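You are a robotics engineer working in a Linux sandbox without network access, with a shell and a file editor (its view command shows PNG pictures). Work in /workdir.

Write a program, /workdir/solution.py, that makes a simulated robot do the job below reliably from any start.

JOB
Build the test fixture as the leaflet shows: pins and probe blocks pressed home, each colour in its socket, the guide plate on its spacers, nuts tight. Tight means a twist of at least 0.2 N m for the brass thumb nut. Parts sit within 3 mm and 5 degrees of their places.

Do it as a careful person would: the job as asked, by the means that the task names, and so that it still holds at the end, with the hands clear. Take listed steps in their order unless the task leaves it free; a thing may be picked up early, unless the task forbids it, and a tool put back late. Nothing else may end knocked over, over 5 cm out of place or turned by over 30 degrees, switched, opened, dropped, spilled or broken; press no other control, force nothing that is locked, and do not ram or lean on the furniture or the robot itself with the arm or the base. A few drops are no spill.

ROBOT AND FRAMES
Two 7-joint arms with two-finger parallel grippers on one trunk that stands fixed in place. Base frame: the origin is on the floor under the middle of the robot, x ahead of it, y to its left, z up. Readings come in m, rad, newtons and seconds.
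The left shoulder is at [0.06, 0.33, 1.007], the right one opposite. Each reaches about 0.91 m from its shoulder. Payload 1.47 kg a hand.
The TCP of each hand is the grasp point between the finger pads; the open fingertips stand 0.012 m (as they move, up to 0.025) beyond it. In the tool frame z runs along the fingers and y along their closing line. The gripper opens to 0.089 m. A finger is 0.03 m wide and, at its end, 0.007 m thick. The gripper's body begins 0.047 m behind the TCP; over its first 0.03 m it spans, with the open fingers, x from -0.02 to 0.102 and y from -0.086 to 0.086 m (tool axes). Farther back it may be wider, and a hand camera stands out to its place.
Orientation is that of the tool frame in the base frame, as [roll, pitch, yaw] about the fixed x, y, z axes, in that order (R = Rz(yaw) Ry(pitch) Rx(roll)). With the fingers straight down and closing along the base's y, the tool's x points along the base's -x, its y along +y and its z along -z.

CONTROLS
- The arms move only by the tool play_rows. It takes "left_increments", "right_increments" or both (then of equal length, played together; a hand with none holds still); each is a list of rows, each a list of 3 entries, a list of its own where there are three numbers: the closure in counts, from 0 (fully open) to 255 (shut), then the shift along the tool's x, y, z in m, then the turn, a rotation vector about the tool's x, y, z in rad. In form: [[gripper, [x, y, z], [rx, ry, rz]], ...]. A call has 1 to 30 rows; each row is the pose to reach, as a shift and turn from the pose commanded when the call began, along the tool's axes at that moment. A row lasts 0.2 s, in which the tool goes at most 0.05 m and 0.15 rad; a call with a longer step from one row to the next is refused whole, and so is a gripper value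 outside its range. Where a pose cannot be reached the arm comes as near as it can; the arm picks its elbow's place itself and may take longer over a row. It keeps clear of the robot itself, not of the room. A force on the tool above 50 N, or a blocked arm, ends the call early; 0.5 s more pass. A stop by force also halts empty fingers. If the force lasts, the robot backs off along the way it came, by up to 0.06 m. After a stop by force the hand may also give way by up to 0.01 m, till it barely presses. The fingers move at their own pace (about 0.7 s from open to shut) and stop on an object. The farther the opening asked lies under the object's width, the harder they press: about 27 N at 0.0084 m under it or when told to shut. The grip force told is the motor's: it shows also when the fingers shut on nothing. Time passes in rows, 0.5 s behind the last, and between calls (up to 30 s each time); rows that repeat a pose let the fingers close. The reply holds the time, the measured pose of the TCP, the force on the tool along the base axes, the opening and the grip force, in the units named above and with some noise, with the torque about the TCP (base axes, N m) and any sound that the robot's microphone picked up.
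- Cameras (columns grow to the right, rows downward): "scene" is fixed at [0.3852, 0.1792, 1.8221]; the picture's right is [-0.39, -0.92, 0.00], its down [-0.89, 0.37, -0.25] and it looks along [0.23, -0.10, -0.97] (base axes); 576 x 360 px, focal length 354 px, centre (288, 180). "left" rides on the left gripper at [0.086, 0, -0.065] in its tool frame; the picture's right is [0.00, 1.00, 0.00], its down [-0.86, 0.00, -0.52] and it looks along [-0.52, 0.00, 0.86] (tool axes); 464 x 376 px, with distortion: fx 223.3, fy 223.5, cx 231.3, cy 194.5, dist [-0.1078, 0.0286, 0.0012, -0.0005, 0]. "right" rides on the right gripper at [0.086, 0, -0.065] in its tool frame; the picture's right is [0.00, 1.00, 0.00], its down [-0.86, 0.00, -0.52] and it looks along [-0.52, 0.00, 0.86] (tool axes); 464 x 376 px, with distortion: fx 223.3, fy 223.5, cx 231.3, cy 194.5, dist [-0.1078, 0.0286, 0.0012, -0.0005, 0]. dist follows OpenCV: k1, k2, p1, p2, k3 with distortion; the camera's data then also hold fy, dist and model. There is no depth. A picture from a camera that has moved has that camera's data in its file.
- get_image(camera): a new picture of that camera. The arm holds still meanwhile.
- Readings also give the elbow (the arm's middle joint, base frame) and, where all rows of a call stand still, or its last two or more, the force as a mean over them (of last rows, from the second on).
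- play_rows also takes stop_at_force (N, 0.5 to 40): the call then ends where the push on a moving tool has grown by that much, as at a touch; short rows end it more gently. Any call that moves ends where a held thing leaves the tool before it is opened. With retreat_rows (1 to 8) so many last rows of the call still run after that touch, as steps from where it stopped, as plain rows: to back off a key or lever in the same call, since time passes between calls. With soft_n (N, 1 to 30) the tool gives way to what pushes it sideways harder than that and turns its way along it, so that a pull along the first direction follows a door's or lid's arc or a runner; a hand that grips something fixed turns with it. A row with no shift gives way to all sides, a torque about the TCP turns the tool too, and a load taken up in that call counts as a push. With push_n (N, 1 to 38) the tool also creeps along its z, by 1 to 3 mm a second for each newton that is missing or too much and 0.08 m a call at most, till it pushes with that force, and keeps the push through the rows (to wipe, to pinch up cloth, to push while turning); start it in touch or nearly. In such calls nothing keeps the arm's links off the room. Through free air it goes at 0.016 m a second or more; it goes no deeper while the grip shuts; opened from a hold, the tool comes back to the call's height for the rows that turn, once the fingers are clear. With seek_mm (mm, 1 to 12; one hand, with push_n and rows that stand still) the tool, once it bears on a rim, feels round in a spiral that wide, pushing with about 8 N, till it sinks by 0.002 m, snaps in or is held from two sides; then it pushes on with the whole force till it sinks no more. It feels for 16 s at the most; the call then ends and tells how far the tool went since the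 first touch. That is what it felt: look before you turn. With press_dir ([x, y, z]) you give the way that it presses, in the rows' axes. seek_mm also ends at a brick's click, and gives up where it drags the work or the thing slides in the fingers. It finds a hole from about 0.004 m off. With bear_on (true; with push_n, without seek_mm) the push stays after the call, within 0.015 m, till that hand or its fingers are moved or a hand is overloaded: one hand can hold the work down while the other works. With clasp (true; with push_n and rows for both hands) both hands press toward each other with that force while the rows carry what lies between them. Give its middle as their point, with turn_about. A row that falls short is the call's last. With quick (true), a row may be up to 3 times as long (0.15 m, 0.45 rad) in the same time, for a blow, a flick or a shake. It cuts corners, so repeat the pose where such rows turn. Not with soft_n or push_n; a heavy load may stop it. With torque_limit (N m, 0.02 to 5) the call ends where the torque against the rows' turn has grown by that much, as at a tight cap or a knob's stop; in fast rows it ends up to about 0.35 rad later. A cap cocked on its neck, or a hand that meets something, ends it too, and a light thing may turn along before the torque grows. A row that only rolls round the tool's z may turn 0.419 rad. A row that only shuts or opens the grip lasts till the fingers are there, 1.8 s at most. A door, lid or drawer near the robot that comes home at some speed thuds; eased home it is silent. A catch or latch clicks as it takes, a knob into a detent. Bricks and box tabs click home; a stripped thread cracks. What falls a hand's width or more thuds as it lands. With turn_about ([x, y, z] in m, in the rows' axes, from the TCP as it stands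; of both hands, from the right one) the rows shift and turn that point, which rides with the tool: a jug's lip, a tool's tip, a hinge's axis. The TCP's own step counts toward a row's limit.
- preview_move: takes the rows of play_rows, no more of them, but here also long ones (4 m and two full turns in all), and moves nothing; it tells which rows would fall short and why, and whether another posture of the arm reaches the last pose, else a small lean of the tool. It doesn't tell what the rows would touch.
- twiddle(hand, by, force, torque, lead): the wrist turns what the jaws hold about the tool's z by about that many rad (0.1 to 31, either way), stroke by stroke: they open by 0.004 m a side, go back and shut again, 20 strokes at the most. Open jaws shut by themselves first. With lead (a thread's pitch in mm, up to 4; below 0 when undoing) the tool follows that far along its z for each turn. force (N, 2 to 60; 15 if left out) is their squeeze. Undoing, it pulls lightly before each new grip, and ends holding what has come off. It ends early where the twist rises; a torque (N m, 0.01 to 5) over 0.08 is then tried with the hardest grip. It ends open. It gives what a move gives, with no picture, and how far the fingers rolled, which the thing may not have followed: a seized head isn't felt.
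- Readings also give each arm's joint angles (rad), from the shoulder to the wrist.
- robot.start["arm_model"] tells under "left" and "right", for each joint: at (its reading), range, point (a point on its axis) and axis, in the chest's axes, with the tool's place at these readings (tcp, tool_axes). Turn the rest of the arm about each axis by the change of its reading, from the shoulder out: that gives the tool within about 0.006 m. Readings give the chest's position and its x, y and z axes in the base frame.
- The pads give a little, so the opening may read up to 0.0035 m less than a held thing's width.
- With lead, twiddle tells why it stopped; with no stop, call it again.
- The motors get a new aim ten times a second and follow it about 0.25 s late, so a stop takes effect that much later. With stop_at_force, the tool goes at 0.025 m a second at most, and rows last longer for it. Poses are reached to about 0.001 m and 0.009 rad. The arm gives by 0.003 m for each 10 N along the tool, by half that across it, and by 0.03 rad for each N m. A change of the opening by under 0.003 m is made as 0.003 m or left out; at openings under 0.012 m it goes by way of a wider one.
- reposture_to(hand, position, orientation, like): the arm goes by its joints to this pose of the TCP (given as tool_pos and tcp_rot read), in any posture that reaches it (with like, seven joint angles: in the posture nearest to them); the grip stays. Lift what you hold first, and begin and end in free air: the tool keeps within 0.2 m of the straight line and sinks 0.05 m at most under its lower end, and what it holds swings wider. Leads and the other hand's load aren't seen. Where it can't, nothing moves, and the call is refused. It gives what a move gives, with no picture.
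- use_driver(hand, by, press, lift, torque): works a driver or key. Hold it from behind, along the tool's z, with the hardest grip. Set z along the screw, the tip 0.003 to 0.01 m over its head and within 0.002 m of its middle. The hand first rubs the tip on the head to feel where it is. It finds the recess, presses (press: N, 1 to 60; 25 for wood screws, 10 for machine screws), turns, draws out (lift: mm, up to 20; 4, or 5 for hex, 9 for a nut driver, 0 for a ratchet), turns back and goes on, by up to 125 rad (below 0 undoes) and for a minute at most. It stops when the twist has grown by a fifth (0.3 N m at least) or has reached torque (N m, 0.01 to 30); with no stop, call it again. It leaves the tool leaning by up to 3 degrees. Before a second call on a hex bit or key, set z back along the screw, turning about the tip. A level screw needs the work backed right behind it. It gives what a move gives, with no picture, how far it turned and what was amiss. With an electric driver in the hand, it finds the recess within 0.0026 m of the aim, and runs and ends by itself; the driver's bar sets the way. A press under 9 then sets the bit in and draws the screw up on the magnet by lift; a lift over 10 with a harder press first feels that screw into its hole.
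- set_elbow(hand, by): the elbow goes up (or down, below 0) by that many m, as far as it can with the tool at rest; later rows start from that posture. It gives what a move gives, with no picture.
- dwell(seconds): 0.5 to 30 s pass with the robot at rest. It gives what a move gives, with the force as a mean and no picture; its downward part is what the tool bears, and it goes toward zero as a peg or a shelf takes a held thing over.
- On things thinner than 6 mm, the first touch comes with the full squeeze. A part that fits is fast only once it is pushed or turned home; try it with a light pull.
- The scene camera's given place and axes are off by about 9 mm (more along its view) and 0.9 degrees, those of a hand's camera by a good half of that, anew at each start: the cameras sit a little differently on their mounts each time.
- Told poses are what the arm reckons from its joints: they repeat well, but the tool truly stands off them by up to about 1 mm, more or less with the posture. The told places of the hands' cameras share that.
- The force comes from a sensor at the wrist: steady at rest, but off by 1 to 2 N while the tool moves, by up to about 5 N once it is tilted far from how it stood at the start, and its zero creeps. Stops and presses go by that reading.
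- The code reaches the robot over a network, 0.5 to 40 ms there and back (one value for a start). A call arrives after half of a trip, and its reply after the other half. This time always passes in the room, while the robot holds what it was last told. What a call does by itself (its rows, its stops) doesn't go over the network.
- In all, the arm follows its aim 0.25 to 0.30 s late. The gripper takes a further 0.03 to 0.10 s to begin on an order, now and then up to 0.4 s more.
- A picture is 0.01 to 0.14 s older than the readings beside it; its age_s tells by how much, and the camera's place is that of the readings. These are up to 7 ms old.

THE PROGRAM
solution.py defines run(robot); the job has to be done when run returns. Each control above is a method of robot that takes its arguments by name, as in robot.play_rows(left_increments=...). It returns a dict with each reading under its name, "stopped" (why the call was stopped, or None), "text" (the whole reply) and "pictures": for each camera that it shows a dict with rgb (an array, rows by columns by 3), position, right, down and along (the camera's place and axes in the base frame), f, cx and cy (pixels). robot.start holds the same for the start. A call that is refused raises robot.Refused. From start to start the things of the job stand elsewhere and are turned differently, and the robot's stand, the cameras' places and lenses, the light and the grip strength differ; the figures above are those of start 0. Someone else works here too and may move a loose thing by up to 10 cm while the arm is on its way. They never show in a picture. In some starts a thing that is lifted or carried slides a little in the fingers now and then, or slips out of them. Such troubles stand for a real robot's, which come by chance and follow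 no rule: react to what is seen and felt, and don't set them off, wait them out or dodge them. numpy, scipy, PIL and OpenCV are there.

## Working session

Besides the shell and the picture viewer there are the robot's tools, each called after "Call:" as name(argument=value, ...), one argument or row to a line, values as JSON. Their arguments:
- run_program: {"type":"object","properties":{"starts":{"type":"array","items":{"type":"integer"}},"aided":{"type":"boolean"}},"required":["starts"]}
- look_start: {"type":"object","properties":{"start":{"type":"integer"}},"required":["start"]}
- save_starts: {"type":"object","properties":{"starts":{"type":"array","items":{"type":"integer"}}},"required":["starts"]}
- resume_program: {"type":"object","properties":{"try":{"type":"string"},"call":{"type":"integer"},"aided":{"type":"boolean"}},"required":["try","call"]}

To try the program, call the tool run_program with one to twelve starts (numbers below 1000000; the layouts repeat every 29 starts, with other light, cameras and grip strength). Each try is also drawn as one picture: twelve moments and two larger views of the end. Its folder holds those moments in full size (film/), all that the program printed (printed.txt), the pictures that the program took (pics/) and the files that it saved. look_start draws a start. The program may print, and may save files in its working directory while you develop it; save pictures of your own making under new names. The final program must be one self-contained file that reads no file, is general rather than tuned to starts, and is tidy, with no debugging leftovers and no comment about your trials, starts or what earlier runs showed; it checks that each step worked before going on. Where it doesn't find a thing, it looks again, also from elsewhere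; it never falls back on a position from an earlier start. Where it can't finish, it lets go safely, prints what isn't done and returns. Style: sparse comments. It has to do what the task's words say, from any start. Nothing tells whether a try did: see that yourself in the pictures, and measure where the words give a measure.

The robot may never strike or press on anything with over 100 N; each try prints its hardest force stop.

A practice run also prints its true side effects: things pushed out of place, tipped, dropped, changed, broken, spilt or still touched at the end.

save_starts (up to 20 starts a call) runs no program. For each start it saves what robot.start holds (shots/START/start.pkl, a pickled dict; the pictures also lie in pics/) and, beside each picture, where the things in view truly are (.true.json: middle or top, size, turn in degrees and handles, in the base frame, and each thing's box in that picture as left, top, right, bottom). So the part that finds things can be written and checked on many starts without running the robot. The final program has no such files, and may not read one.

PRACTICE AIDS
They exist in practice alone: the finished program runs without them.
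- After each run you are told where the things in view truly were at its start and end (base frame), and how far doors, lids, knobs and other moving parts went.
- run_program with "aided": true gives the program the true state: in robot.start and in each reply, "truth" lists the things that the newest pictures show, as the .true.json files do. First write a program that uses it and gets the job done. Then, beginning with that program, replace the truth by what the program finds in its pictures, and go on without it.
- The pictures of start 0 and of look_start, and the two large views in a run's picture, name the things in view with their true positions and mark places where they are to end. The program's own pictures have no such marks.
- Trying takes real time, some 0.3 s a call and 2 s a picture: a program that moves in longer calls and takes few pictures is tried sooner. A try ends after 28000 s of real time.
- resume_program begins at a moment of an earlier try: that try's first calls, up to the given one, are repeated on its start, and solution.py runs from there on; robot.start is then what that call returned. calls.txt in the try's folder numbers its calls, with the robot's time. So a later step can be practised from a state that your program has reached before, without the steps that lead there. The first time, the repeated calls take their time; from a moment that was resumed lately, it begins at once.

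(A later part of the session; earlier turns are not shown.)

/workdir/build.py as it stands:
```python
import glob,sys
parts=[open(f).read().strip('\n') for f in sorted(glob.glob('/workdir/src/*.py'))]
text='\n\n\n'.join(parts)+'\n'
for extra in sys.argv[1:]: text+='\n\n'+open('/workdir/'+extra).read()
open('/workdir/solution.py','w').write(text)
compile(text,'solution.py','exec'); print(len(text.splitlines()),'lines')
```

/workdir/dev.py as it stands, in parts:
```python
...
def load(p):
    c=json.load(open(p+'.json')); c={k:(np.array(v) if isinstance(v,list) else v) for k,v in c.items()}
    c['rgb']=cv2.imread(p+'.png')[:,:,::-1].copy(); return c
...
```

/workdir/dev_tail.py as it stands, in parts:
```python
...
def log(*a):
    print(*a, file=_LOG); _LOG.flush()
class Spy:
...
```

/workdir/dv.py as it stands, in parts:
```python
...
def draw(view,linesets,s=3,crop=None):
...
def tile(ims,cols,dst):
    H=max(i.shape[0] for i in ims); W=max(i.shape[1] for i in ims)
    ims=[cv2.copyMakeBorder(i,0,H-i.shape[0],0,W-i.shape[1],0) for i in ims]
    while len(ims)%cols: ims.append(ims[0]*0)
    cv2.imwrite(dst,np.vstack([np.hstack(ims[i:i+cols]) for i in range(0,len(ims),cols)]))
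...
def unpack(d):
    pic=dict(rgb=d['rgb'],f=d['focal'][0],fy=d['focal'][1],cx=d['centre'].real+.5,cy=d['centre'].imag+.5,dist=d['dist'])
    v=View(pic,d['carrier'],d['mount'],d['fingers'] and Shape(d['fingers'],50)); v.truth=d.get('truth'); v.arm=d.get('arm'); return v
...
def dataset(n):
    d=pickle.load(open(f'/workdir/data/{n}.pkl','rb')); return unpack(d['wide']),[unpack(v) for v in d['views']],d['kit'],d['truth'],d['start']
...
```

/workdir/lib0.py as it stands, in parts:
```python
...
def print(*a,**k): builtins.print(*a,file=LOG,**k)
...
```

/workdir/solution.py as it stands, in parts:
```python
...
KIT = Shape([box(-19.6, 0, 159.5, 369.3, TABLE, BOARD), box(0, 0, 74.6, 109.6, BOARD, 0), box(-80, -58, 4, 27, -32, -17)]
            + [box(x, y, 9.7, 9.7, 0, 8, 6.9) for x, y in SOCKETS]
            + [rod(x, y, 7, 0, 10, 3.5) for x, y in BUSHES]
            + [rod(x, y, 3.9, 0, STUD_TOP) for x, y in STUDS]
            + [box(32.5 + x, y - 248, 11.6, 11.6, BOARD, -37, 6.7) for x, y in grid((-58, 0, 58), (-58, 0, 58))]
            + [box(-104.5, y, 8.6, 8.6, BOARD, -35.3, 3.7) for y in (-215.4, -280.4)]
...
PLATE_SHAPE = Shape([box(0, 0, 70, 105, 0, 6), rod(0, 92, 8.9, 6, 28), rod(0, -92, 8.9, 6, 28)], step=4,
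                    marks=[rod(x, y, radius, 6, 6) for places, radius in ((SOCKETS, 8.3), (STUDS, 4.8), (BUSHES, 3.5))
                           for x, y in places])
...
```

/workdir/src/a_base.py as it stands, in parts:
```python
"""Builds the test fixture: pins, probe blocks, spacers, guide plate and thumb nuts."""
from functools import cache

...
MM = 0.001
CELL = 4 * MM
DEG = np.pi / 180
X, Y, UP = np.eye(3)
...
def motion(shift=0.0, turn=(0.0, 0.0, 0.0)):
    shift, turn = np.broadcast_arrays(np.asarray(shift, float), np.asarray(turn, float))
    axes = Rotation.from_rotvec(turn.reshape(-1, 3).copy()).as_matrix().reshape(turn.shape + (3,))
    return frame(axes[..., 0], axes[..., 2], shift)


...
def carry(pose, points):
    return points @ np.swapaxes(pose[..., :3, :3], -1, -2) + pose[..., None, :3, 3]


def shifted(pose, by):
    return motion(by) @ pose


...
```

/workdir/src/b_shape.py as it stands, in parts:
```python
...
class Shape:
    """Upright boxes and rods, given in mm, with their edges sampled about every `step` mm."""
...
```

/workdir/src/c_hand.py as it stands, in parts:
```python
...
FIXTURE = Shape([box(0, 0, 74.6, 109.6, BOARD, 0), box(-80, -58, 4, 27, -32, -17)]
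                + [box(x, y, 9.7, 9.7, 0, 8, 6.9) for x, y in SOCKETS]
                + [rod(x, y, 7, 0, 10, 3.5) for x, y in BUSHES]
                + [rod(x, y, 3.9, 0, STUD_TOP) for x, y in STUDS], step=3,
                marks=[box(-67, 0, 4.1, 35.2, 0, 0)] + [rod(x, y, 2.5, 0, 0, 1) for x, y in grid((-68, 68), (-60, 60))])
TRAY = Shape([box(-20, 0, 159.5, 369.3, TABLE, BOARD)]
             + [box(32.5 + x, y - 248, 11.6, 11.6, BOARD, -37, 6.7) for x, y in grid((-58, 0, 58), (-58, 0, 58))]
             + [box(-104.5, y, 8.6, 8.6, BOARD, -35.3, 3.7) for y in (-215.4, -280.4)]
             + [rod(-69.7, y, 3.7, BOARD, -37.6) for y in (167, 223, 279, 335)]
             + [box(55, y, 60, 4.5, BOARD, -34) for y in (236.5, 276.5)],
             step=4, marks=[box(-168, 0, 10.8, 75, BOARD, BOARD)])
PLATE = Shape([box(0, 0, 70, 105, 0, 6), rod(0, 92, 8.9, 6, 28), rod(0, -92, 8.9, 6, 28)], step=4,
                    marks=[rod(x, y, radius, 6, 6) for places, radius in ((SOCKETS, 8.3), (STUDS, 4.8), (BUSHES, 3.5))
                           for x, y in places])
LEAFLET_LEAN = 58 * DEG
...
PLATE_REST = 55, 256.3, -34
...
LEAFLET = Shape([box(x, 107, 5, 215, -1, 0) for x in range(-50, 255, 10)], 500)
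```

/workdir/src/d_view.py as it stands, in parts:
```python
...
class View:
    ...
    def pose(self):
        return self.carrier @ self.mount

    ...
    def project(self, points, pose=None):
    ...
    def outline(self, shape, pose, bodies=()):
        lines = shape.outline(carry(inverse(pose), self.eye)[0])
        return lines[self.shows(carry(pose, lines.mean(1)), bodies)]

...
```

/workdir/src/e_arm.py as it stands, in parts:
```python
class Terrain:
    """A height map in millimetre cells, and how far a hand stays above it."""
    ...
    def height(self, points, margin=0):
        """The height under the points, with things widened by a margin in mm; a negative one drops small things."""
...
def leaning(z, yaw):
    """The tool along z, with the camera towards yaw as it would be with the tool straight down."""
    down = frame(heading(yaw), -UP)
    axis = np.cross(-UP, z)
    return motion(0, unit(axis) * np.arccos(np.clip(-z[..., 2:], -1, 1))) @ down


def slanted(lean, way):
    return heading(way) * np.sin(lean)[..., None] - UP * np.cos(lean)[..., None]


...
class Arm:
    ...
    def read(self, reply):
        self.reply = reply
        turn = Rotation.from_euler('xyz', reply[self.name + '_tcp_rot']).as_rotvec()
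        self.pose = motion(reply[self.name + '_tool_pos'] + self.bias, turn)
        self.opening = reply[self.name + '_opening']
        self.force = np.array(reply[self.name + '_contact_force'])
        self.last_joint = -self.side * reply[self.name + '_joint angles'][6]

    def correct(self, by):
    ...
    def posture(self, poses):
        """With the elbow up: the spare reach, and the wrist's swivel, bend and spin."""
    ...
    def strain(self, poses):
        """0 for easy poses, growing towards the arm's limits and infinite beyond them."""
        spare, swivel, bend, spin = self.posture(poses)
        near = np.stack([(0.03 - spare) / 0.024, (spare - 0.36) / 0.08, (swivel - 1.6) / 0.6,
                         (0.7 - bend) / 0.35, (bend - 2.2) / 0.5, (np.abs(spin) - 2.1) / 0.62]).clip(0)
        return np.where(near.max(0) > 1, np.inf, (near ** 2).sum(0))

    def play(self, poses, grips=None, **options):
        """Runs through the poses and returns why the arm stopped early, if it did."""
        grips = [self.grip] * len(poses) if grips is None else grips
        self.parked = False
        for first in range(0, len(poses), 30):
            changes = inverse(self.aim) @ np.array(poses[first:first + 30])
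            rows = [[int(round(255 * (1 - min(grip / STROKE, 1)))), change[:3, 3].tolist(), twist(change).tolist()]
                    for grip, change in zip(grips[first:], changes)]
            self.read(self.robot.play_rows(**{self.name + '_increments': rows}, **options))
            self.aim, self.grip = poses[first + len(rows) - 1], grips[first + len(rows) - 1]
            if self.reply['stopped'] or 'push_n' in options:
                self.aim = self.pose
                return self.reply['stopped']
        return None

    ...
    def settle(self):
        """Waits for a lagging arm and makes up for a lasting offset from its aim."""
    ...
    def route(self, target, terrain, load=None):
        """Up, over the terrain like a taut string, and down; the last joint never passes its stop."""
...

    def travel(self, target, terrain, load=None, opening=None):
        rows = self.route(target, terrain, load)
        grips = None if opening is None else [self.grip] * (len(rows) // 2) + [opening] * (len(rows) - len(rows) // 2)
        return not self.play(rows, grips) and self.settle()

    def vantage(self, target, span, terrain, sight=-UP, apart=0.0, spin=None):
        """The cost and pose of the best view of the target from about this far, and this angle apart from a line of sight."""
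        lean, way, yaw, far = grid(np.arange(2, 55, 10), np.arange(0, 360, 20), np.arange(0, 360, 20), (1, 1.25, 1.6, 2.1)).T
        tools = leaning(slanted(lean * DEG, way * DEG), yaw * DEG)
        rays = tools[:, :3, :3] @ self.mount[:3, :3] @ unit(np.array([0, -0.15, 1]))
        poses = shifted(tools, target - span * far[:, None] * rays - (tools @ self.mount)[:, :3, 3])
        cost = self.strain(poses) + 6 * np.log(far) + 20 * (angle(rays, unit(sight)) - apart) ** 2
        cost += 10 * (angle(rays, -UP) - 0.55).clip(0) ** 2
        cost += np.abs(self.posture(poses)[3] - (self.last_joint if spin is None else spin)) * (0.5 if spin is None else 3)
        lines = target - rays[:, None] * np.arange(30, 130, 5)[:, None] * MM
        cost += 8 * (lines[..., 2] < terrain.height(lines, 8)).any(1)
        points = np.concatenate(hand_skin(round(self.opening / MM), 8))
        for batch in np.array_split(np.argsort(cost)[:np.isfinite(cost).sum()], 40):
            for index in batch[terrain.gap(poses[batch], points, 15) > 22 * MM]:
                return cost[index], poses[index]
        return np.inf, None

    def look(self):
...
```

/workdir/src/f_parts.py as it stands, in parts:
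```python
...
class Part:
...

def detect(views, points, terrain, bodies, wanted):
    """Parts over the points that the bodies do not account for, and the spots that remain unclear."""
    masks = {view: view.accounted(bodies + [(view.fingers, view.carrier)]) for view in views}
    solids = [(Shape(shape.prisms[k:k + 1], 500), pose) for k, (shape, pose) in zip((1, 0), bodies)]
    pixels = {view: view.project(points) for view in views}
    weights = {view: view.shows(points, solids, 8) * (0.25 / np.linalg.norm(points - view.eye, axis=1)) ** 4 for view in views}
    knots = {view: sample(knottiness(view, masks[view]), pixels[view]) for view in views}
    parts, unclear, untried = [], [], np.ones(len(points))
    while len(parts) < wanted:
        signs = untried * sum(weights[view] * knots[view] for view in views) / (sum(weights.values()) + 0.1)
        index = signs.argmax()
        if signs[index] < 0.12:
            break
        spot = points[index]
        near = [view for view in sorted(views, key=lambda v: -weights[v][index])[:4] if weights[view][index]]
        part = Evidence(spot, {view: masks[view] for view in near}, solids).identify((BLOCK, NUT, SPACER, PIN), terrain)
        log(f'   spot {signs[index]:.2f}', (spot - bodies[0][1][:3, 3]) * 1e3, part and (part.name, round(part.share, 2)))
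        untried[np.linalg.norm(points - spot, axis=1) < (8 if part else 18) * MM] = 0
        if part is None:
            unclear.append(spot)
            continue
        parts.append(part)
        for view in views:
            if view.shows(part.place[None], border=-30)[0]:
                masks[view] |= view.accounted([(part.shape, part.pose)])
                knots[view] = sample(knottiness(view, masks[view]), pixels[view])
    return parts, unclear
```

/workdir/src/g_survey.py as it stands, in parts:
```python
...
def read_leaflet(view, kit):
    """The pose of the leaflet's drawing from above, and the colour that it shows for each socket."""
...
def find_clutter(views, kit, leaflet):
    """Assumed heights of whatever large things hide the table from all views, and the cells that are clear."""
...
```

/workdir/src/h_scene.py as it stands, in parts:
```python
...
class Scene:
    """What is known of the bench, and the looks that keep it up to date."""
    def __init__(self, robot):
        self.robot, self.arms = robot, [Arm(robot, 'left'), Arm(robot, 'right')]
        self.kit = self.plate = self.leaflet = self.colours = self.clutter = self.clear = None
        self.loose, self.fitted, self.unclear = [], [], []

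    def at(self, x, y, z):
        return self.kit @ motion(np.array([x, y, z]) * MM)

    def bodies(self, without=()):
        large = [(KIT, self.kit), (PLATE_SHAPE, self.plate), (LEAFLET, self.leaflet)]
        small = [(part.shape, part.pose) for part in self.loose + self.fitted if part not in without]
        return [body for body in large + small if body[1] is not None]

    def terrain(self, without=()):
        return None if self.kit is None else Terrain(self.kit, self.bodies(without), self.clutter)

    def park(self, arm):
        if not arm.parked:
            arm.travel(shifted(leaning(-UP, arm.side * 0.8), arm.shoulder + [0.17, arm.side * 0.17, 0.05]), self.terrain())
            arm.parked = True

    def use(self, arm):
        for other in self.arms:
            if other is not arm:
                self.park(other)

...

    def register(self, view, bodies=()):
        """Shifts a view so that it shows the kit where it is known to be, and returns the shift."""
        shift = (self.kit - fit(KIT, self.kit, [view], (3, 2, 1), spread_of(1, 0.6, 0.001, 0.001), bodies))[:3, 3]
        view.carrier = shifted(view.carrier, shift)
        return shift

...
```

View /workdir/v/a.png

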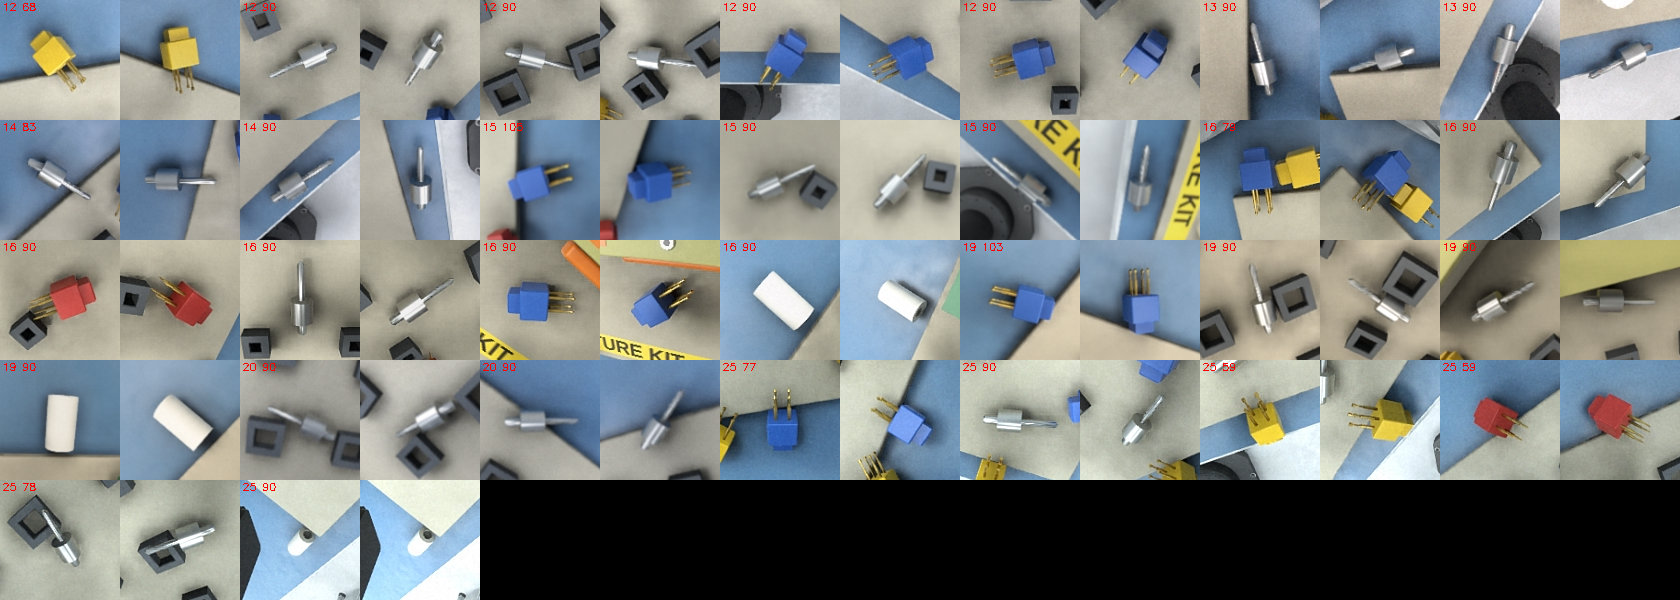

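```bash
cd /workdir && grep "look\|close" runs/023_start25/log.txt | tail -4 | cut -c1-150; tail -14 runs/023_start25/log.txt | cut -c1-200 | sed 's/play_rows//; s/_increments//'; cat > p5.py <<'EOF'
from dv import *
import dv,sys
def judge(part,tr,K,tol=1.6):
    cen=carry(part.pose,np.array([[0,0,(part.form.head-part.form.foot)/2]]))[0]
    t=min(tr,key=lambda t:np.linalg.norm(cen-t['centre'])); e=(cen-t['centre'])*1e3
    tilt=np.degrees(np.arccos(part.pose[2,2].clip(-1,1))); ok=np.linalg.norm(e)<15
    dt=tilt-t['tilt'] if not part.form.reversible else abs(90-tilt)-abs(90-t['tilt'])
    bad=(ok and (np.linalg.norm(e)>tol or abs(dt)>5 or part.name.split()[0] not in t['name'])) or (not ok and part.name!='nut')
    return ok and t,f"{part.name[0]}{part.share*100:.0f}"+(f"!({t['name'][:8]} e={e.round()} tilt {tilt:.0f}/{t['tilt']} at {((cen-K[:3,3])*1e3).round()[:2]})" if bad else '')
def setup(n):
    wide,views,K,tr,st=dataset(n)
    L=next(r for v in views[::-1] if (r:=read_leaflet(v,K)))[0]
    c,clear=find_clutter([wide]+views,K,L)
    B=[(FIXTURE,K),(TRAY,K),(PLATE,K@motion(np.array(PLATE_REST)*MM)),(LEAFLET,L)]; T=Terrain(K,B)
    pts=np.c_[np.argwhere(clear)*CELL+T.origin,np.zeros(int(clear.sum()))]; d=pts-K[:3,3]; pts=pts[(d[:,0]<.28)&(abs(d[:,1])<.52)]
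    pts[:,2]=T.height(pts,-20)+10*MM; pts=pts[T.height(pts,8)<K[2,3]+.06]
    return views,K,tr,B,T,pts
def go(n):
    f=open(f'data/log{n}.txt','w'); dv.log=lambda *a:print(*a,file=f)
    views,K,tr,B,T,pts=setup(n); t0=time.time(); out=[]; ims=[]
    for t,es in pickle.load(open(f'data/{n}.pkl','rb'))['close']:
        vs=[unpack(e) for e in es]; c=np.array(t['centre']); dv.log('==',t)
        parts,unclear=detect(vs,pts[np.linalg.norm((pts-c)[:,:2],axis=1)<.04],T,B)
        js=[judge(p,tr,K) for p in parts]
        out.append(' '.join(j[1] for j in js)+'?'*len(unclear)+('' if any(j[0] and j[0]['centre']==t['centre'] for j in js) else ' MISSING '+t['name']))
        for v in vs:
            p=v.project(c); ims.append(draw(v,[carry(q.pose,v.outline(q.shape,q.pose)) for q in parts],1.5,(p.real-50,p.imag-50,p.real+50,p.imag+50))[:150,:150].copy())
    tile(ims,12,f'v/c{n}.png')
    return f'{n} '+' | '.join(out)+f'  {time.time()-t0:.0f}s'
if __name__=='__main__':
    for n in sys.argv[1:]: print(go(int(n)),flush=True)
EOF
python3 - <<'EOF'
p='/workdir/src/f_parts.py'; s=open(p).read()
s=s.replace("def detect(views, points, terrain, bodies, wanted):","def detect(views, points, terrain, bodies, wanted=19):")
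s=s.replace("[(Shape(shape.prisms[k:k + 1], 500), pose) for k, (shape, pose) in zip((1, 0), bodies)]","[(Shape(shape.prisms[:1], 500), pose) for shape, pose in bodies if shape in (FIXTURE, PLATE)]")
open(p,'w').write(s)
EOF
export OMP_NUM_THREADS=1; python3 -m cProfile -s tottime p5.py 16 | head -22 | cut -c1-150
```

```text
   close tooling pin 0.14051698762258058 0.14019602870109016 38.80763661060965
   look right posture [0.13 0.28 0.54 2.05] last 2.553 off 110.79932465925792
   look right posture [0.13 0.28 0.54 2.05] last 2.553 off 110.79932465925789
   close white spacer 0.2473663025777795 0.24736759903553884 0.023751775241973323
   look right posture [0.13 0.28 0.54 2.05] last 2.553 off 110.79932465925792
  #113 t=161  {'right': 1} pos=[0.5189, 0.1456, 0.8312] op=0.0888 F=[0.0, 0.2, 0.0] q=[3.1, -1.5, -1.6, 1.6, -1.8, 1.4, 2.6]  
  #114 t=162  {'right': 1} pos=[0.5189, 0.1456, 0.8312] op=0.0888 F=[0.0, 0.2, 0.1] q=[3.1, -1.5, -1.6, 1.6, -1.8, 1.4, 2.6]  
  #115 t=162  {'right': 5} pos=[0.5189, 0.1456, 0.8312] op=0.0888 F=[0.0, 0.2, 0.0] q=[3.1, -1.5, -1.6, 1.6, -1.8, 1.4, 2.6]  
  #116 t=163  {'right': 1} pos=[0.5189, 0.1457, 0.8312] op=0.0888 F=[0.0, 0.2, 0.0] q=[3.1, -1.5, -1.6, 1.6, -1.8, 1.4, 2.6]  
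  #117 t=164  {'right': 5} pos=[0.5189, 0.1456, 0.8312] op=0.0888 F=[0.1, 0.2, 0.0] q=[3.1, -1.5, -1.6, 1.6, -1.8, 1.4, 2.6]  
  #118 t=165  {'right': 1} pos=[0.5189, 0.1456, 0.8312] op=0.0888 F=[0.0, 0.2, 0.0] q=[3.1, -1.5, -1.6, 1.6, -1.8, 1.4, 2.6]  
  #119 t=165  {'right': 5} pos=[0.5189, 0.1456, 0.8312] op=0.0888 F=[0.0, 0.1, 0.1] q=[3.1, -1.5, -1.6, 1.6, -1.8, 1.4, 2.6]  
  #120 t=166  {'right': 1} pos=[0.5189, 0.1456, 0.8312] op=0.0888 F=[0.1, 0.2, 0.1] q=[3.1, -1.5, -1.6, 1.6, -1.8, 1.4, 2.6]  
  #121 t=167  {'right': 5} pos=[0.5189, 0.1456, 0.8312] op=0.0888 F=[0.0, 0.2, 0.0] q=[3.1, -1.5, -1.6, 1.6, -1.8, 1.4, 2.6]  
  #122 t=168  {'right': 1} pos=[0.5189, 0.1456, 0.8312] op=0.0888 F=[0.1, 0.1, -0.1] q=[3.1, -1.5, -1.6, 1.6, -1.8, 1.4, 2.6]  
  #123 t=168 get_image {'camera': 'right'} pos=None op=None F=None q=0  
   look right posture [0.13 0.28 0.54 2.05] last 2.553 off 110.79932465925789
   close white spacer 0.2473663025777795 0.24736759903553884 0.023751775241973323
         1544204 function calls (1528049 primitive calls) in 7.989 seconds

   Ordered by: internal time

   ncalls  tottime  percall  cumtime  percall filename:lineno(function)
    12956    1.608    0.000    1.630    0.000 a_base.py:65(carry)
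    46235    1.360    0.000    1.360    0.000 {method 'reduce' of 'numpy.ufunc' objects}
     3136    1.286    0.000    1.292    0.000 d_view.py:51(project)
     5404    0.574    0.000    1.350    0.000 b_shape.py:54(hides)
      658    0.274    0.000    0.342    0.001 e_arm.py:17(height)
       19    0.145    0.008    0.339    0.018 d_view.py:25(__init__)
     1554    0.142    0.000    0.142    0.000 {remap}
     1333    0.129    0.000    1.664    0.001 d_view.py:88(trace)
     8169    0.102    0.000    0.173    0.000 function_base.py:26(linspace)
     4882    0.091    0.000    0.589    0.000 _methods.py:117(_mean)
    11046    0.073    0.000    0.083    0.000 shape_base.py:380(stack)
     1374    0.068    0.000    1.444    0.001 d_view.py:63(shows)
     1333    0.066    0.000    0.221    0.000 d_view.py:95(response)
     1349    0.062    0.000    0.414    0.000 b_shape.py:43(outline)
      380    0.057    0.000    0.057    0.000 {built-in method marshal.loads}
     2247    0.053    0.000    0.290    0.000 a_base.py:52(motion)
    67/64    0.050    0.001    0.055    0.001 {built-in method _imp.create_dynamic}
```

```bash
cd /workdir && python3 - <<'EOF'
import pickle,numpy as np,re,glob
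s=pickle.load(open('shots/0/start.pkl','rb'))
np.set_printoptions(precision=3,suppress=True)
for a in('left','right'):
    m=s['arm_model'][a]; print(a,m['range']); print(np.array(m['point']).round(3).tolist()); print(np.array(m['axis']).round(2).tolist())
for n in (25,20):
  prev=None
  for l in open(f'runs/023_start{n}/log.txt'):
    if 'play_rows' in l: prev=l
    if 'look' in l and 'right' in l: print(n,re.search(r'pos=\S+ \S+ \S+',prev)[0][4:],re.search(r'q=\[.*\]',prev)[0],l[22:48], l.split('off')[1][:4])
EOF
```

```text
left [[-3.05433, 3.05433], [-2.02458, 2.05949], [-3.05433, 3.05433], [-0.05236, 3.15905], [-3.05433, 3.05433], [-1.65806, 3.10669], [-3.05433, 3.05433]]
[[0.06, 0.33, 0.0], [0.06, 0.33, 0.0], [0.014, 0.517, 0.221], [0.049, 0.49, 0.25], [0.286, 0.258, 0.364], [0.286, 0.258, 0.364], [0.336, 0.201, 0.267]]
[[0.0, 0.0, -1.0], [0.97, 0.24, 0.0], [0.16, -0.64, -0.75], [0.74, 0.58, -0.34], [-0.65, 0.75, -0.12], [0.75, 0.66, 0.0], [-0.0, -0.0, 1.0]]
right [[-3.05433, 3.05433], [-2.02458, 2.05949], [-3.05433, 3.05433], [-0.05236, 3.15905], [-3.05433, 3.05433], [-1.65806, 3.10669], [-3.05433, 3.05433]]
[[0.06, -0.33, 0.0], [0.06, -0.33, 0.0], [0.022, -0.356, 0.289], [0.062, -0.322, 0.298], [0.33, -0.1, 0.342], [0.33, -0.1, 0.342], [0.388, -0.052, 0.245]]
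[[0.0, 0.0, 1.0], [-0.55, 0.83, 0.0], [-0.13, -0.09, 0.99], [-0.64, 0.77, -0.02], [0.77, 0.63, -0.09], [-0.64, 0.77, -0.0], [0.0, -0.0, -1.0]]
25 [0.7053, -0.1734, 0.9702] q=[0.2, 0.8, -0.1, 1.0, 0.5, 1.5, -1.7] [ 0.03  0.39  1.43 -1.7 ]   0.4
25 [0.6729, -0.1296, 0.9173] q=[0.5, 0.5, -0.2, 1.6, 0.1, 0.9, -1.8] [ 0.11  0.08  0.87 -1.71]   0.3
25 [0.6882, -0.1642, 0.911] q=[0.4, 0.7, -0.4, 1.2, 0.7, 1.3, -0.1] [ 0.06  0.41  1.23 -0.01]   0.5
25 [0.6377, -0.0357, 0.865] q=[1.3, 1.2, -1.0, 1.2, -0.0, 1.2, 1.4] [0.05 0.89 1.42 1.76] last  0.4
25 [0.7424, -0.1919, 0.9277] q=[0.4, 0.6, -0.3, 1.5, 0.3, 0.7, -0.7] [ 0.1   0.09  0.68 -0.57]   0.2
25 [0.7325, -0.3278, 0.9281] q=[0.4, 0.5, -0.5, 1.7, 0.4, 0.7, -0.2] [0.13 0.   0.62 0.  ] last  0.3
25 [0.7144, -0.4549, 0.9283] q=[0.4, 0.5, -0.7, 1.7, 0.4, 0.7, 0.3] [0.13 0.1  0.63 0.59] last  0.4
25 [0.5461, -0.4244, 0.9285] q=[1.0, -0.1, -1.1, 2.3, -0.6, 0.6, 1.0] [0.28 0.38 0.56 0.85] last  0.3
25 [0.5483, -0.3186, 0.9348] q=[1.3, -0.1, -1.3, 2.2, -0.2, 0.7, 0.2] [0.25 0.01 0.72 0.03] last  0.3
25 [0.524, -0.2128, 0.9285] q=[1.5, -0.4, -1.3, 2.4, -0.3, 0.5, -0.3] [ 0.3   0.36  0.54 -0.77]   0.3
25 [0.773, -0.2472, 0.9918] q=[2.4, -1.0, -1.9, 1.4, -0.7, 0.9, -1.7] [ 0.08  0.47  0.8  -2.32]   0.2
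25 [0.7854, -0.3835, 0.9991] q=[2.3, -1.0, -1.9, 1.2, -0.6, 1.0, -1.6] [ 0.05  0.51  0.99 -2.14]   0.4
25 [0.6959, -0.5305, 0.8273] q=[2.3, -1.0, -2.3, 1.2, -0.7, 1.3, -1.4] [ 0.05  0.04  1.11 -1.72]   0.2
25 [0.657, -0.5353, 0.8066] q=[1.9, -1.0, -2.2, 1.5, -0.3, 0.9, -0.7] [ 0.1   0.68  0.99 -1.26]   0.4
25 [0.5221, -0.4507, 0.8305] q=[1.9, -0.4, -2.1, 2.2, -0.5, 0.8, -0.3] [ 0.25  0.05  0.7  -0.65]   0.2
25 [0.5181, -0.4417, 0.8294] q=[1.7, -0.4, -2.1, 2.3, 0.1, 0.6, 0.3] [ 0.26  0.6   0.71 -0.13]   0.3
25 [0.4796, -0.4188, 0.831] q=[1.9, -0.2, -2.1, 2.4, -0.3, 0.7, 0.4] [0.29 0.05 0.67 0.19] last  0.2
25 [0.4811, -0.4286, 0.8331] q=[1.7, -0.2, -2.0, 2.4, 0.4, 0.6, 0.3] [0.3  0.62 0.69 0.2 ] last  0.2
25 [0.7941, -0.3896, 0.8228] q=[2.6, -1.0, -2.6, 1.3, -0.4, 0.7, 0.8] [0.07 0.28 0.64 0.38] last  0.4
25 [0.7991, -0.3693, 0.8185] q=[2.9, -1.1, -2.5, 0.9, -1.1, 1.2, 0.8] [0.03 0.41 0.98 0.59] last  0.3
25 [0.6265, -0.352, 0.8339] q=[2.3, -0.7, -2.2, 1.8, -0.7, 1.0, 1.1] [0.16 0.05 0.84 0.7 ] last  0.4
25 [0.6559, -0.3582, 0.8394] q=[2.4, -0.6, -2.4, 1.8, -0.4, 0.7, 2.3] [0.16 0.23 0.7  1.85] last  0.4
25 [0.5189, 0.1456, 0.8312] q=[3.1, -1.5, -1.6, 1.6, -1.8, 1.4, 2.6] [0.13 0.28 0.54 2.05] last  110
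25 [0.5189, 0.1456, 0.8312] q=[3.1, -1.5, -1.6, 1.6, -1.8, 1.4, 2.6] [0.13 0.28 0.54 2.05] last  110
20 [0.681, -0.0703, 0.9709] q=[0.2, 0.6, 0.1, 1.3, 0.3, 1.1, -1.6] [ 0.07  0.39  1.11 -1.6 ]   0.2
20 [0.6436, -0.1073, 0.8671] q=[-0.1, 0.5, 0.4, 2.0, 1.4, 0.5, -1.8] [ 0.19  1.55  0.61 -1.78]   0.3
20 [0.6312, -0.0099, 0.8992] q=[1.3, 0.6, -0.8, 1.7, -0.0, 0.6, -0.4] [0.13 0.71 0.74 0.05] last  0.6
20 [0.6903, -0.0393, 0.9182] q=[0.8, 0.9, -0.8, 1.1, 0.8, 1.3, 1.5] [0.04 0.19 1.16 1.7 ] last  0.6
20 [0.752, -0.1151, 0.9227] q=[0.6, 0.8, -0.5, 1.3, 0.7, 0.9, -0.8] [ 0.07  0.22  0.8  -0.57]   0.4
20 [0.7335, -0.2509, 0.9231] q=[0.7, 0.6, -0.7, 1.6, 0.7, 0.8, -0.3] [ 0.12  0.15  0.65 -0.01]   0.3
20 [0.7133, -0.3492, 0.9227] q=[0.8, 0.6, -1.0, 1.7, 0.6, 0.7, -0.0] [0.14 0.22 0.63 0.5 ] last  0.4
20 [0.5447, -0.3205, 0.9227] q=[1.8, 0.5, -1.7, 2.3, 0.3, 0.6, 0.2] [0.28 0.46 0.65 0.79] last  0.4
20 [0.5185, -0.2417, 0.9232] q=[2.3, 0.3, -2.1, 2.5, 0.6, 0.5, -0.3] [0.32 0.15 0.44 0.06] last  0.4
20 [0.5399, -0.1301, 0.9231] q=[2.3, -0.1, -2.0, 2.2, 0.3, 0.6, -0.6] [ 0.25  0.43  0.63 -0.69]   0.3
20 [0.7778, -0.1509, 0.9888] q=[2.7, -0.8, -2.2, 1.3, -0.5, 0.8, -1.6] [ 0.07  0.39  0.75 -2.13]   0.6
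20 [0.7782, -0.2914, 0.9891] q=[2.4, -0.8, -2.1, 1.4, -0.5, 0.8, -1.9] [ 0.07  0.5   0.84 -2.39]   0.5
20 [0.6964, -0.3507, 0.8257] q=[2.6, -0.9, -2.4, 1.4, -0.6, 1.1, -1.5] [ 0.08  0.04  1.01 -1.81]   0.2
20 [0.6724, -0.3563, 0.8199] q=[2.6, -0.9, -2.5, 1.2, -0.2, 1.3, -0.7] [ 0.05  0.3   1.34 -0.96]   0.3
20 [0.7972, -0.2881, 0.8215] q=[2.9, -1.1, -2.5, 1.0, -0.8, 1.1, -0.3] [ 0.03  0.11  0.95 -0.56]   0.2
20 [0.7918, -0.2648, 0.8216] q=[2.9, -1.1, -2.5, 1.0, -0.5, 1.0, 0.6] [0.03 0.15 0.98 0.33] last  0.5
20 [0.6797, -0.2254, 0.8276] q=[2.8, -0.8, -2.4, 1.5, -0.6, 1.1, 0.9] [0.1  0.03 0.94 0.54] last  0.6
20 [0.6854, -0.2278, 0.8307] q=[2.5, -0.8, -2.3, 1.7, -0.3, 0.6, 1.3] [0.14 0.51 0.68 0.77] last  0.2
20 [0.7151, -0.2033, 0.8261] q=[2.7, -1.1, -2.2, 1.2, -0.6, 1.2, 0.1] [ 0.05  0.24  1.11 -0.33]   0.4
20 [0.7232, -0.198, 0.8314] q=[2.9, -1.0, -2.3, 1.2, -1.0, 1.3, -0.4] [ 0.06  0.23  1.02 -0.67]   0.2
20 [0.7894, -0.0643, 0.8479] q=[3.1, -1.3, -2.0, 0.7, -0.9, 1.1, 0.2] [ 0.01  0.31  1.01 -0.2 ]   0.5
20 [0.7626, -0.0202, 0.8743] q=[3.1, -1.4, -1.6, 1.0, -1.9, 1.4, 0.4] [0.04 0.35 0.78 0.06] last  15.
20 [0.7441, 0.0038, 0.8715] q=[3.1, -1.4, -1.6, 1.1, -1.8, 1.4, 0.4] [0.04 0.3  0.78 0.11] last  256
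20 [0.7332, 0.0163, 0.8682] q=[3.1, -1.4, -1.6, 1.1, -1.8, 1.4, 0.5] [0.05 0.27 0.76 0.13] last  243
```

```bash
cd /workdir && python3 - <<'EOF'
p='src/e_arm.py'; s=open(p).read()
s=s.replace('''        self.last_joint = -self.side * reply[self.name + '_joint angles'][6]
''','''        self.joints = np.array(reply[self.name + '_joint angles'])
        self.last_joint = -self.side * self.joints[6]
''')
s=s.replace('''        near = np.stack([(0.03 - spare) / 0.024, (spare - 0.36) / 0.08, (swivel - 1.6) / 0.6,
''','''        near = np.stack([(0.03 - spare) / 0.024, (spare - 0.36) / 0.08, (swivel - np.minimum(1.6, 1.3 * bend)) / 0.6,
''')
a=s.index("    def travel("); b=s.index("    def vantage(")
s=s[:a]+'''    def travel(self, target, terrain, load=None, opening=None):
        """Goes to the target and tells whether it got there. The posture drifts as the arm moves, so it is put right."""
        if abs(self.joints[2]) > 1.4:
            self.unwind(terrain, load)
        rows = self.route(target, terrain, load)
        grips = None if opening is None else [self.grip] * (len(rows) // 2) + [opening] * (len(rows) - len(rows) // 2)
        if self.play(rows, grips):
            return False
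        if 0.3 < abs(self.joints[2]) < 1.4:
            self.read(self.robot.set_elbow(hand=self.name, by=0.3))
        return self.settle()

    def unwind(self, terrain, load):
        """With the upper arm upright, the shoulder's two rolls can be turned back while the hand stays put."""
        self.aim = self.pose
        self.play(self.route(shifted(leaning(-UP, 0.0), self.shoulder + [0.43, 0, -0.02]), terrain, load))
        with suppress(self.robot.Refused):
            self.read(self.robot.reposture_to(hand=self.name, position=self.reply[self.name + '_tool_pos'],
                                              orientation=self.reply[self.name + '_tcp_rot'], like=[0, 0, 0, 2, 0, 1, 0]))
            self.aim = self.pose

'''+s[b:]
open(p,'w').write(s)
p='src/a_base.py'; s=open(p).read()
s=s.replace("from functools import cache","from contextlib import suppress\nfrom functools import cache")
open(p,'w').write(s)
p='src/h_scene.py'; s=open(p).read()
a=s.index("    def register(")
s=s[:a]
s=s.replace("self.kit = self.plate","self.fixture = self.tray = self.plate").replace("return self.kit @ motion","return self.fixture @ motion").replace("[(KIT, self.kit), (PLATE_SHAPE, self.plate),","[(FIXTURE, self.fixture), (TRAY, self.tray), (PLATE, self.plate),").replace("None if self.kit is None else Terrain(self.kit,","None if self.tray is None else Terrain(self.tray,")
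open(p,'w').write(s)
EOF
cat > dev_stress.py <<'EOF'
def run(robot):
    spy = Spy(robot); scene = Scene(spy)
    P = [t for t in robot.start['truth'] if 'plate' in t['name']][0]
    scene.fixture = scene.tray = motion(np.r_[np.array(P['centre'][:2]) - [.055, .2563], .804]); scene.plate = scene.at(*PLATE_REST)
    scene.leaflet = scene.at(215, -80, -7) @ motion(0, -LEAFLET_LEAN * Y)
    small = [t for t in robot.start['truth'] if t['name'].split()[-1] in ('pin', 'block', 'spacer', 'nut')]
    scene.loose = [Part('nut', motion(np.array(t['centre']) + [0, 0, .006])) for t in small]
    for arm in sorted(scene.arms, key=lambda a: -a.side * a.pose[1, 3]): scene.park(arm)
    T = scene.terrain(); rnd = np.random.default_rng(1); bad = 0; worst = 0
    def go(arm, pose, tag):
        nonlocal bad, worst
        scene.use(arm); t0 = spy.t
        rows = np.array(arm.route(pose, T)); sp, sw, be, sn = arm.posture(rows)
        ok = arm.travel(pose, T); bad += not ok; worst = max(worst, abs(arm.joints[2]))
        log('>>', tag, arm.name, 'ok' if ok else 'FAILED', f'{spy.t - t0:.0f}s', 'model', np.round(arm.posture(pose), 2), 'q', arm.joints.round(1), f'route: spare {sp.min():.3f} swivel {sw.max():.2f} bend {be.min():.2f} strain {arm.strain(rows).max():.1f}')
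    for k, t in enumerate([small[i] for i in rnd.permutation(len(small))][:10]):
        c = np.array(t['centre'])
        _, pose, arm = min([(*a.vantage(c, .14, T, apart=.35), a) for a in scene.arms], key=lambda o: o[0] + 1.5 * o[2].parked)
        go(arm, pose, 'look')
        for _ in range(200):
            yaw = rnd.uniform(-3.14, 3.14); pose = shifted(leaning(slanted(np.array(rnd.choice([10, 20, 30]) * DEG), np.array(yaw + np.pi)), yaw), c + [0, 0, .07])
            if arm.strain(pose) < 1: go(arm, pose, 'pick'); break
        az = arm.side * -rnd.uniform(60, 90) * DEG
        go(arm, shifted(leaning(slanted(np.array(75 * DEG), np.array(az)), az + np.pi), scene.at(-arm.side * 18, arm.side * 88, 90)[:3, 3]), 'site')
        go(arm, arm.vantage(scene.at(-arm.side * 18, arm.side * 88, 16)[:3, 3], .14, T, apart=.35)[1], 'look')
        if k == 5: arm.unwind(T, None); log('>> unwound', arm.joints)
    print('failed', bad, 'worst q3', worst, 't', spy.t)
EOF
python3 build.py dev_tail.py dev_stress.py
```

```text
1006 lines
```

Call:
run_program(
  starts=[25,13],
  aided=true,
)

```text
start 25: the program ran to its end; ended at 198 s after 82 calls; force stops 0; side effects: none; picture: runs/024_start25/film.png
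truly, at the start (base frame, m): green guide plate middle [0.75, 0.136, 0.784], turned -90.0 degrees; white spacer middle [0.589, 0.157, 0.774], turned 59.0 degrees; white spacer middle [0.629, 0.27, 0.766], turned 66.0 degrees; white spacer middle [0.501, -0.231, 0.766], turned -153.0 degrees; white spacer middle [0.527, 0.272, 0.759], turned 0.0 degrees; blue probe block middle [0.703, -0.497, 0.762], turned -99.0 degrees; red probe block middle [0.84, -0.401, 0.766], turned 6.0 degrees; blue probe block middle [0.581, -0.48, 0.767], turned 118.0 degrees; yellow probe block middle [0.754, -0.467, 0.767], turned 142.0 degrees; blue probe block middle [0.571, -0.331, 0.767], turned -124.0 degrees; red probe block middle [0.828, -0.272, 0.767], turned 27.0 degrees; red probe block middle [0.601, -0.294, 0.767], turned -85.0 degrees; yellow probe block middle [0.509, -0.432, 0.765], turned -180.0 degrees; yellow probe block middle [0.66, -0.5, 0.761], turned -130.0 degrees; tooling pin middle [0.651, -0.374, 0.768], turned 170.0 degrees; tooling pin middle [0.554, -0.439, 0.765], turned 15.0 degrees
truly, at the end (base frame, m): green guide plate middle [0.75, 0.136, 0.784], turned -90.0 degrees; white spacer middle [0.589, 0.157, 0.774], turned 59.0 degrees; white spacer middle [0.629, 0.27, 0.766], turned 66.0 degrees; white spacer middle [0.501, -0.231, 0.766], turned -153.0 degrees; white spacer middle [0.527, 0.272, 0.759], turned 0.0 degrees; blue probe block middle [0.703, -0.497, 0.762], turned -99.0 degrees; red probe block middle [0.84, -0.401, 0.766], turned 6.0 degrees; blue probe block middle [0.581, -0.48, 0.767], turned 118.0 degrees; yellow probe block middle [0.754, -0.467, 0.767], turned 142.0 degrees; blue probe block middle [0.571, -0.331, 0.767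], turned -124.0 degrees; red probe block middle [0.828, -0.272, 0.767], turned 27.0 degrees; red probe block middle [0.601, -0.294, 0.767], turned -85.0 degrees; yellow probe block middle [0.509, -0.432, 0.765], turned -180.0 degrees; yellow probe block middle [0.66, -0.5, 0.761], turned -130.0 degrees; tooling pin middle [0.651, -0.374, 0.768], turned 170.0 degrees; tooling pin middle [0.554, -0.439, 0.765], turned 15.0 degrees
failed 1 worst q3 0.55 t 198.2

start 13: the program ran to its end; ended at 195 s after 62 calls; force stops 0; side effects: none; picture: runs/024_start13/film.png
truly, at the start (base frame, m): green guide plate middle [0.6, 0.186, 0.784], turned -90.0 degrees; white spacer middle [0.467, 0.173, 0.774], turned 13.0 degrees; white spacer middle [0.664, -0.013, 0.774], turned 148.0 degrees; white spacer middle [0.385, 0.021, 0.774], turned -63.0 degrees; white spacer middle [0.396, -0.201, 0.774], turned -108.0 degrees; blue probe block middle [0.544, -0.238, 0.767], turned -88.0 degrees; red probe block middle [0.407, -0.281, 0.767], turned -67.0 degrees; blue probe block middle [0.655, -0.353, 0.767], turned -61.0 degrees; yellow probe block middle [0.404, -0.421, 0.767], turned -44.0 degrees; blue probe block middle [0.481, -0.433, 0.767], turned 174.0 degrees; red probe block middle [0.662, -0.234, 0.767], turned -121.0 degrees; red probe block middle [0.444, -0.308, 0.767], turned -166.0 degrees; yellow probe block middle [0.525, -0.452, 0.759], turned 14.0 degrees; yellow probe block middle [0.707, -0.392, 0.759], turned 27.0 degrees; tooling pin middle [0.647, -0.448, 0.757], turned 15.0 degrees; tooling pin middle [0.344, -0.223, 0.757], turned 103.0 degrees
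truly, at the end (base frame, m): green guide plate middle [0.6, 0.186, 0.784], turned -90.0 degrees; white spacer middle [0.467, 0.173, 0.774], turned 13.0 degrees; white spacer middle [0.664, -0.013, 0.774], turned 148.0 degrees; white spacer middle [0.385, 0.021, 0.774], turned -63.0 degrees; white spacer middle [0.396, -0.201, 0.774], turned -108.0 degrees; blue probe block middle [0.544, -0.238, 0.767], turned -88.0 degrees; red probe block middle [0.407, -0.281, 0.767], turned -67.0 degrees; blue probe block middle [0.655, -0.353, 0.767], turned -61.0 degrees; yellow probe block middle [0.404, -0.421, 0.767], turned -44.0 degrees; blue probe block middle [0.481, -0.433, 0.767], turned 174.0 degrees; red probe block middle [0.662, -0.234, 0.767], turned -121.0 degrees; red probe block middle [0.444, -0.308, 0.767], turned -166.0 degrees; yellow probe block middle [0.525, -0.452, 0.759], turned 14.0 degrees; yellow probe block middle [0.707, -0.392, 0.759], turned 27.0 degrees; tooling pin middle [0.647, -0.448, 0.757], turned 15.0 degrees; tooling pin middle [0.344, -0.223, 0.757], turned 103.0 degrees
failed 0 worst q3 0.576 t 195.4
```

```bash
cd /workdir && grep -B6 -A3 FAILED runs/024_start25/log.txt | cut -c1-210 | sed 's/play_rows//; s/_increments//'; grep -h ">> site\|unwound" runs/024_start*/log.txt | cut -c1-170; grep -h -B1 "set_elbow\|reposture" runs/024_start13/log.txt | grep -v "^--" | cut -c1-230 | sed 's/play_rows//; s/_increments//; s/F=\[[^]]*\]//' | head -12
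```

```text
  #15 t=34  {'left': 1} pos=[0.649, -0.0314, 0.9091] op=0.0888 F=[0.7, -2.0, 0.6] q=[0.9, 0.5, -0.4, 1.8, 1.5, 0.2, 3.1]  
  #16 t=35  {'left': 16} pos=[0.6472, -0.0316, 0.9079] op=0.0888 F=[0.5, -1.9, 0.4] q=[0.7, 0.5, -0.1, 1.8, 1.6, 0.1, 3.0]  
  #17 t=35  {'left': 1} pos=[0.647, -0.0318, 0.9082] op=0.0888 F=[0.8, -2.3, 0.5] q=[0.7, 0.5, -0.1, 1.8, 1.6, 0.1, 3.0]  
  #18 t=38  {'left': 16} pos=[0.6276, -0.0312, 0.8773] op=0.0888 F=[-0.4, -1.8, -0.3] q=[1.0, 1.0, -0.6, 1.0, 3.0, -0.7, 3.1]  
  #19 t=39  {'left': 1} pos=[0.6277, -0.0311, 0.8775] op=0.0888 F=[-0.5, -1.9, -0.3] q=[1.0, 1.0, -0.6, 1.0, 3.0, -0.7, 3.1]  
  #20 t=40  {'left': 6} pos=[0.6277, -0.0311, 0.8775] op=0.0888 F=[-0.5, -1.8, -0.4] q=[1.0, 1.0, -0.6, 1.0, 3.0, -0.7, 3.1]  
>> look left FAILED 13s model [ 0.12  0.73  0.75 -0.85] q [ 1.   1.  -0.6  1.   3.  -0.7  3.1] route: spare 0.100 swivel 1.90 bend 0.12 strain inf
  #21 t=44  {'left': 17} pos=[0.5391, 0.5222, 1.1277] op=0.0888 F=[-0.7, -0.3, -0.1] q=[-0.4, 0.7, 0.0, 0.5, 3.1, -1.7, 2.9]  
  #22 t=44  {'left': 1} pos=[0.5392, 0.522, 1.1277] op=0.0888 F=[-0.7, -0.3, 0.0] q=[-0.4, 0.7, 0.0, 0.5, 3.1, -1.7, 2.9]  
  #23 t=46  {'left': 9} pos=[0.4577, 0.517, 1.1096] op=0.0888 F=[-0.4, 0.1, 0.0] q=[-0.4, 0.3, 0.1, 1.3, 3.1, -1.4, 3.0]  
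>> site left ok 10s model [ 0.24  1.73  1.15 -0.6 ] q [-0.2  0.4  0.5  2.2  1.6  1.   0.6] route: spare 0.093 swivel 1.73 bend 0.38 strain inf
>> site right ok 8s model [0.26 1.69 1.19 0.57] q [-0.5  0.3  0.4  2.3  1.6  1.1  0.6] route: spare 0.092 swivel 1.69 bend 0.69 strain 0.1
>> site right ok 4s model [0.25 1.63 1.22 0.59] q [-0.4  0.4  0.4  2.2  1.6  1.1  0.6] route: spare 0.222 swivel 1.63 bend 1.20 strain 0.0
>> site right ok 2s model [0.27 1.72 1.17 0.56] q [-0.2  0.3  0.2  2.3  1.7  1.1  0.6] route: spare 0.266 swivel 1.72 bend 0.63 strain 0.1
>> site right ok 7s model [0.24 1.59 1.25 0.6 ] q [ 0.2  0.4 -0.3  2.2  1.6  1.3  0.6] route: spare 0.245 swivel 1.59 bend 0.56 strain 0.2
>> site right ok 9s model [0.24 1.55 1.27 0.61] q [-0.   0.4 -0.1  2.2  1.6  1.3  0.6] route: spare 0.239 swivel 1.55 bend 0.45 strain 0.7
>> unwound [ 0.077 -0.141 -0.073  2.136 -0.01   1.15   0.012]
>> site right ok 2s model [0.28 1.79 1.14 0.55] q [-0.   0.3  0.   2.3  1.8  1.1  0.6] route: spare 0.275 swivel 1.79 bend 0.93 strain 0.3
>> site right ok 3s model [0.23 1.51 1.3  0.62] q [-0.1  0.4  0.   2.1  1.5  1.3  0.6] route: spare 0.231 swivel 1.51 bend 0.63 strain 0.0
>> site right ok 7s model [0.2  1.36 1.4  0.66] q [ 0.1  0.5 -0.2  2.   1.4  1.5  0.6] route: spare 0.026 swivel 1.37 bend 0.59 strain 0.1
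>> site right ok 5s model [0.23 1.52 1.28 0.62] q [-0.2  0.4  0.1  2.2  1.5  1.3  0.6] route: spare 0.015 swivel 1.52 bend 1.05 strain 0.4
>> site left ok 4s model [ 0.13  1.9   0.91 -0.75] q [0.1 0.7 0.4 1.7 1.8 0.7 0.7] route: spare 0.129 swivel 1.90 bend 0.89 strain inf
>> site right ok 9s model [0.12 1.55 1.22 0.82] q [-0.4  0.7  0.3  1.7  1.4  1.1  0.8] route: spare 0.123 swivel 1.55 bend 0.66 strain 0.0
>> site right ok 3s model [0.08 1.34 1.43 0.9 ] q [-0.4  0.9  0.4  1.4  1.1  1.3  1. ] route: spare 0.027 swivel 1.34 bend 1.26 strain 0.0
>> site right ok 3s model [0.11 1.46 1.31 0.85] q [-0.3  0.8  0.3  1.6  1.3  1.2  0.9] route: spare 0.105 swivel 1.46 bend 0.90 strain 0.0
>> site right ok 7s model [0.1  1.43 1.33 0.86] q [-0.3  0.8  0.2  1.5  1.3  1.2  0.9] route: spare 0.099 swivel 1.43 bend 0.82 strain 0.0
>> site right ok 4s model [0.09 1.4  1.37 0.88] q [-0.3  0.8  0.3  1.5  1.2  1.3  0.9] route: spare 0.017 swivel 1.40 bend 1.33 strain 0.3
>> unwound [ 0.014 -0.145 -0.014  2.143  0.     1.141  0.003]
>> site right ok 4s model [0.1  1.44 1.33 0.86] q [-0.4  0.8  0.3  1.5  1.2  1.2  0.9] route: spare 0.057 swivel 1.44 bend 0.56 strain 0.2
>> site right ok 4s model [0.09 1.39 1.38 0.88] q [-0.3  0.8  0.2  1.5  1.3  1.3  0.9] route: spare 0.089 swivel 1.39 bend 1.30 strain 0.0
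>> site right ok 4s model [0.07 1.3  1.49 0.92] q [-0.3  0.9  0.2  1.3  1.2  1.4  0.9] route: spare 0.065 swivel 1.30 bend 0.62 strain 0.1
>> site right ok 11s model [0.14 1.63 1.16 0.78] q [-0.4  0.7  0.3  1.7  1.5  1.   0.8] route: spare 0.066 swivel 1.63 bend 0.34 strain inf
  #4 t=16  {'left': 17} pos=[0.6403, 0.01, 0.8386] op=0.0887  q=[0.1, 0.9, 0.6, 1.2, -0.2, 1.1, 0.2]  
  #5 t=17 set_elbow {'hand': 'left', 'by': 0.3} pos=[0.64, 0.0105, 0.8385] op=0.0887  q=[0.1, 0.9, 0.5, 1.2, -0.2, 1.1, 0.2]  
  #6 t=22  {'left': 22} pos=[0.6637, -0.0135, 0.8433] op=0.0887  q=[0.1, 0.8, 0.6, 1.4, -0.9, 0.9, -1.9]  
  #7 t=23 set_elbow {'hand': 'left', 'by': 0.3} pos=[0.6641, -0.013, 0.8437] op=0.0887  q=[0.3, 0.8, 0.3, 1.4, -0.6, 0.8, -2.0]  
  #9 t=32  {'left': 10} pos=[0.527, 0.018, 0.8946] op=0.0887  q=[-0.5, 0.5, 0.9, 2.2, 1.5, 0.8, 0.6]  
  #10 t=33 set_elbow {'hand': 'left', 'by': 0.3} pos=[0.5268, 0.0178, 0.8937] op=0.0887  q=[-0.2, 0.4, 0.5, 2.2, 1.6, 1.0, 0.6]  
  #11 t=37  {'left': 18} pos=[0.4928, 0.0188, 0.8835] op=0.0887  q=[0.3, 0.3, 0.4, 1.9, -0.1, 0.9, 0.7]  
  #12 t=38 set_elbow {'hand': 'left', 'by': 0.3} pos=[0.4927, 0.0191, 0.8835] op=0.0887  q=[0.3, 0.3, 0.4, 2.0, -0.1, 0.9, 0.7]  
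  #15 t=49  {'right': 18} pos=[0.7068, -0.3923, 0.8289] op=0.0887  q=[-0.3, 0.8, 0.4, 1.4, -0.5, 1.0, -1.6]  
  #16 t=50 set_elbow {'hand': 'right', 'by': 0.3} pos=[0.7072, -0.3916, 0.8291] op=0.0887  q=[-0.2, 0.7, 0.2, 1.4, -0.3, 1.0, -1.7]  
  #18 t=58  {'right': 2} pos=[0.5636, -0.1584, 0.8934] op=0.0887  q=[-0.5, 0.3, 0.4, 2.3, 1.6, 1.1, 0.6]  
  #19 t=59 set_elbow {'hand': 'right', 'by': 0.3} pos=[0.5636, -0.1584, 0.8934] op=0.0887  q=[-0.5, 0.3, 0.4, 2.3, 1.6, 1.1, 0.6]  
```

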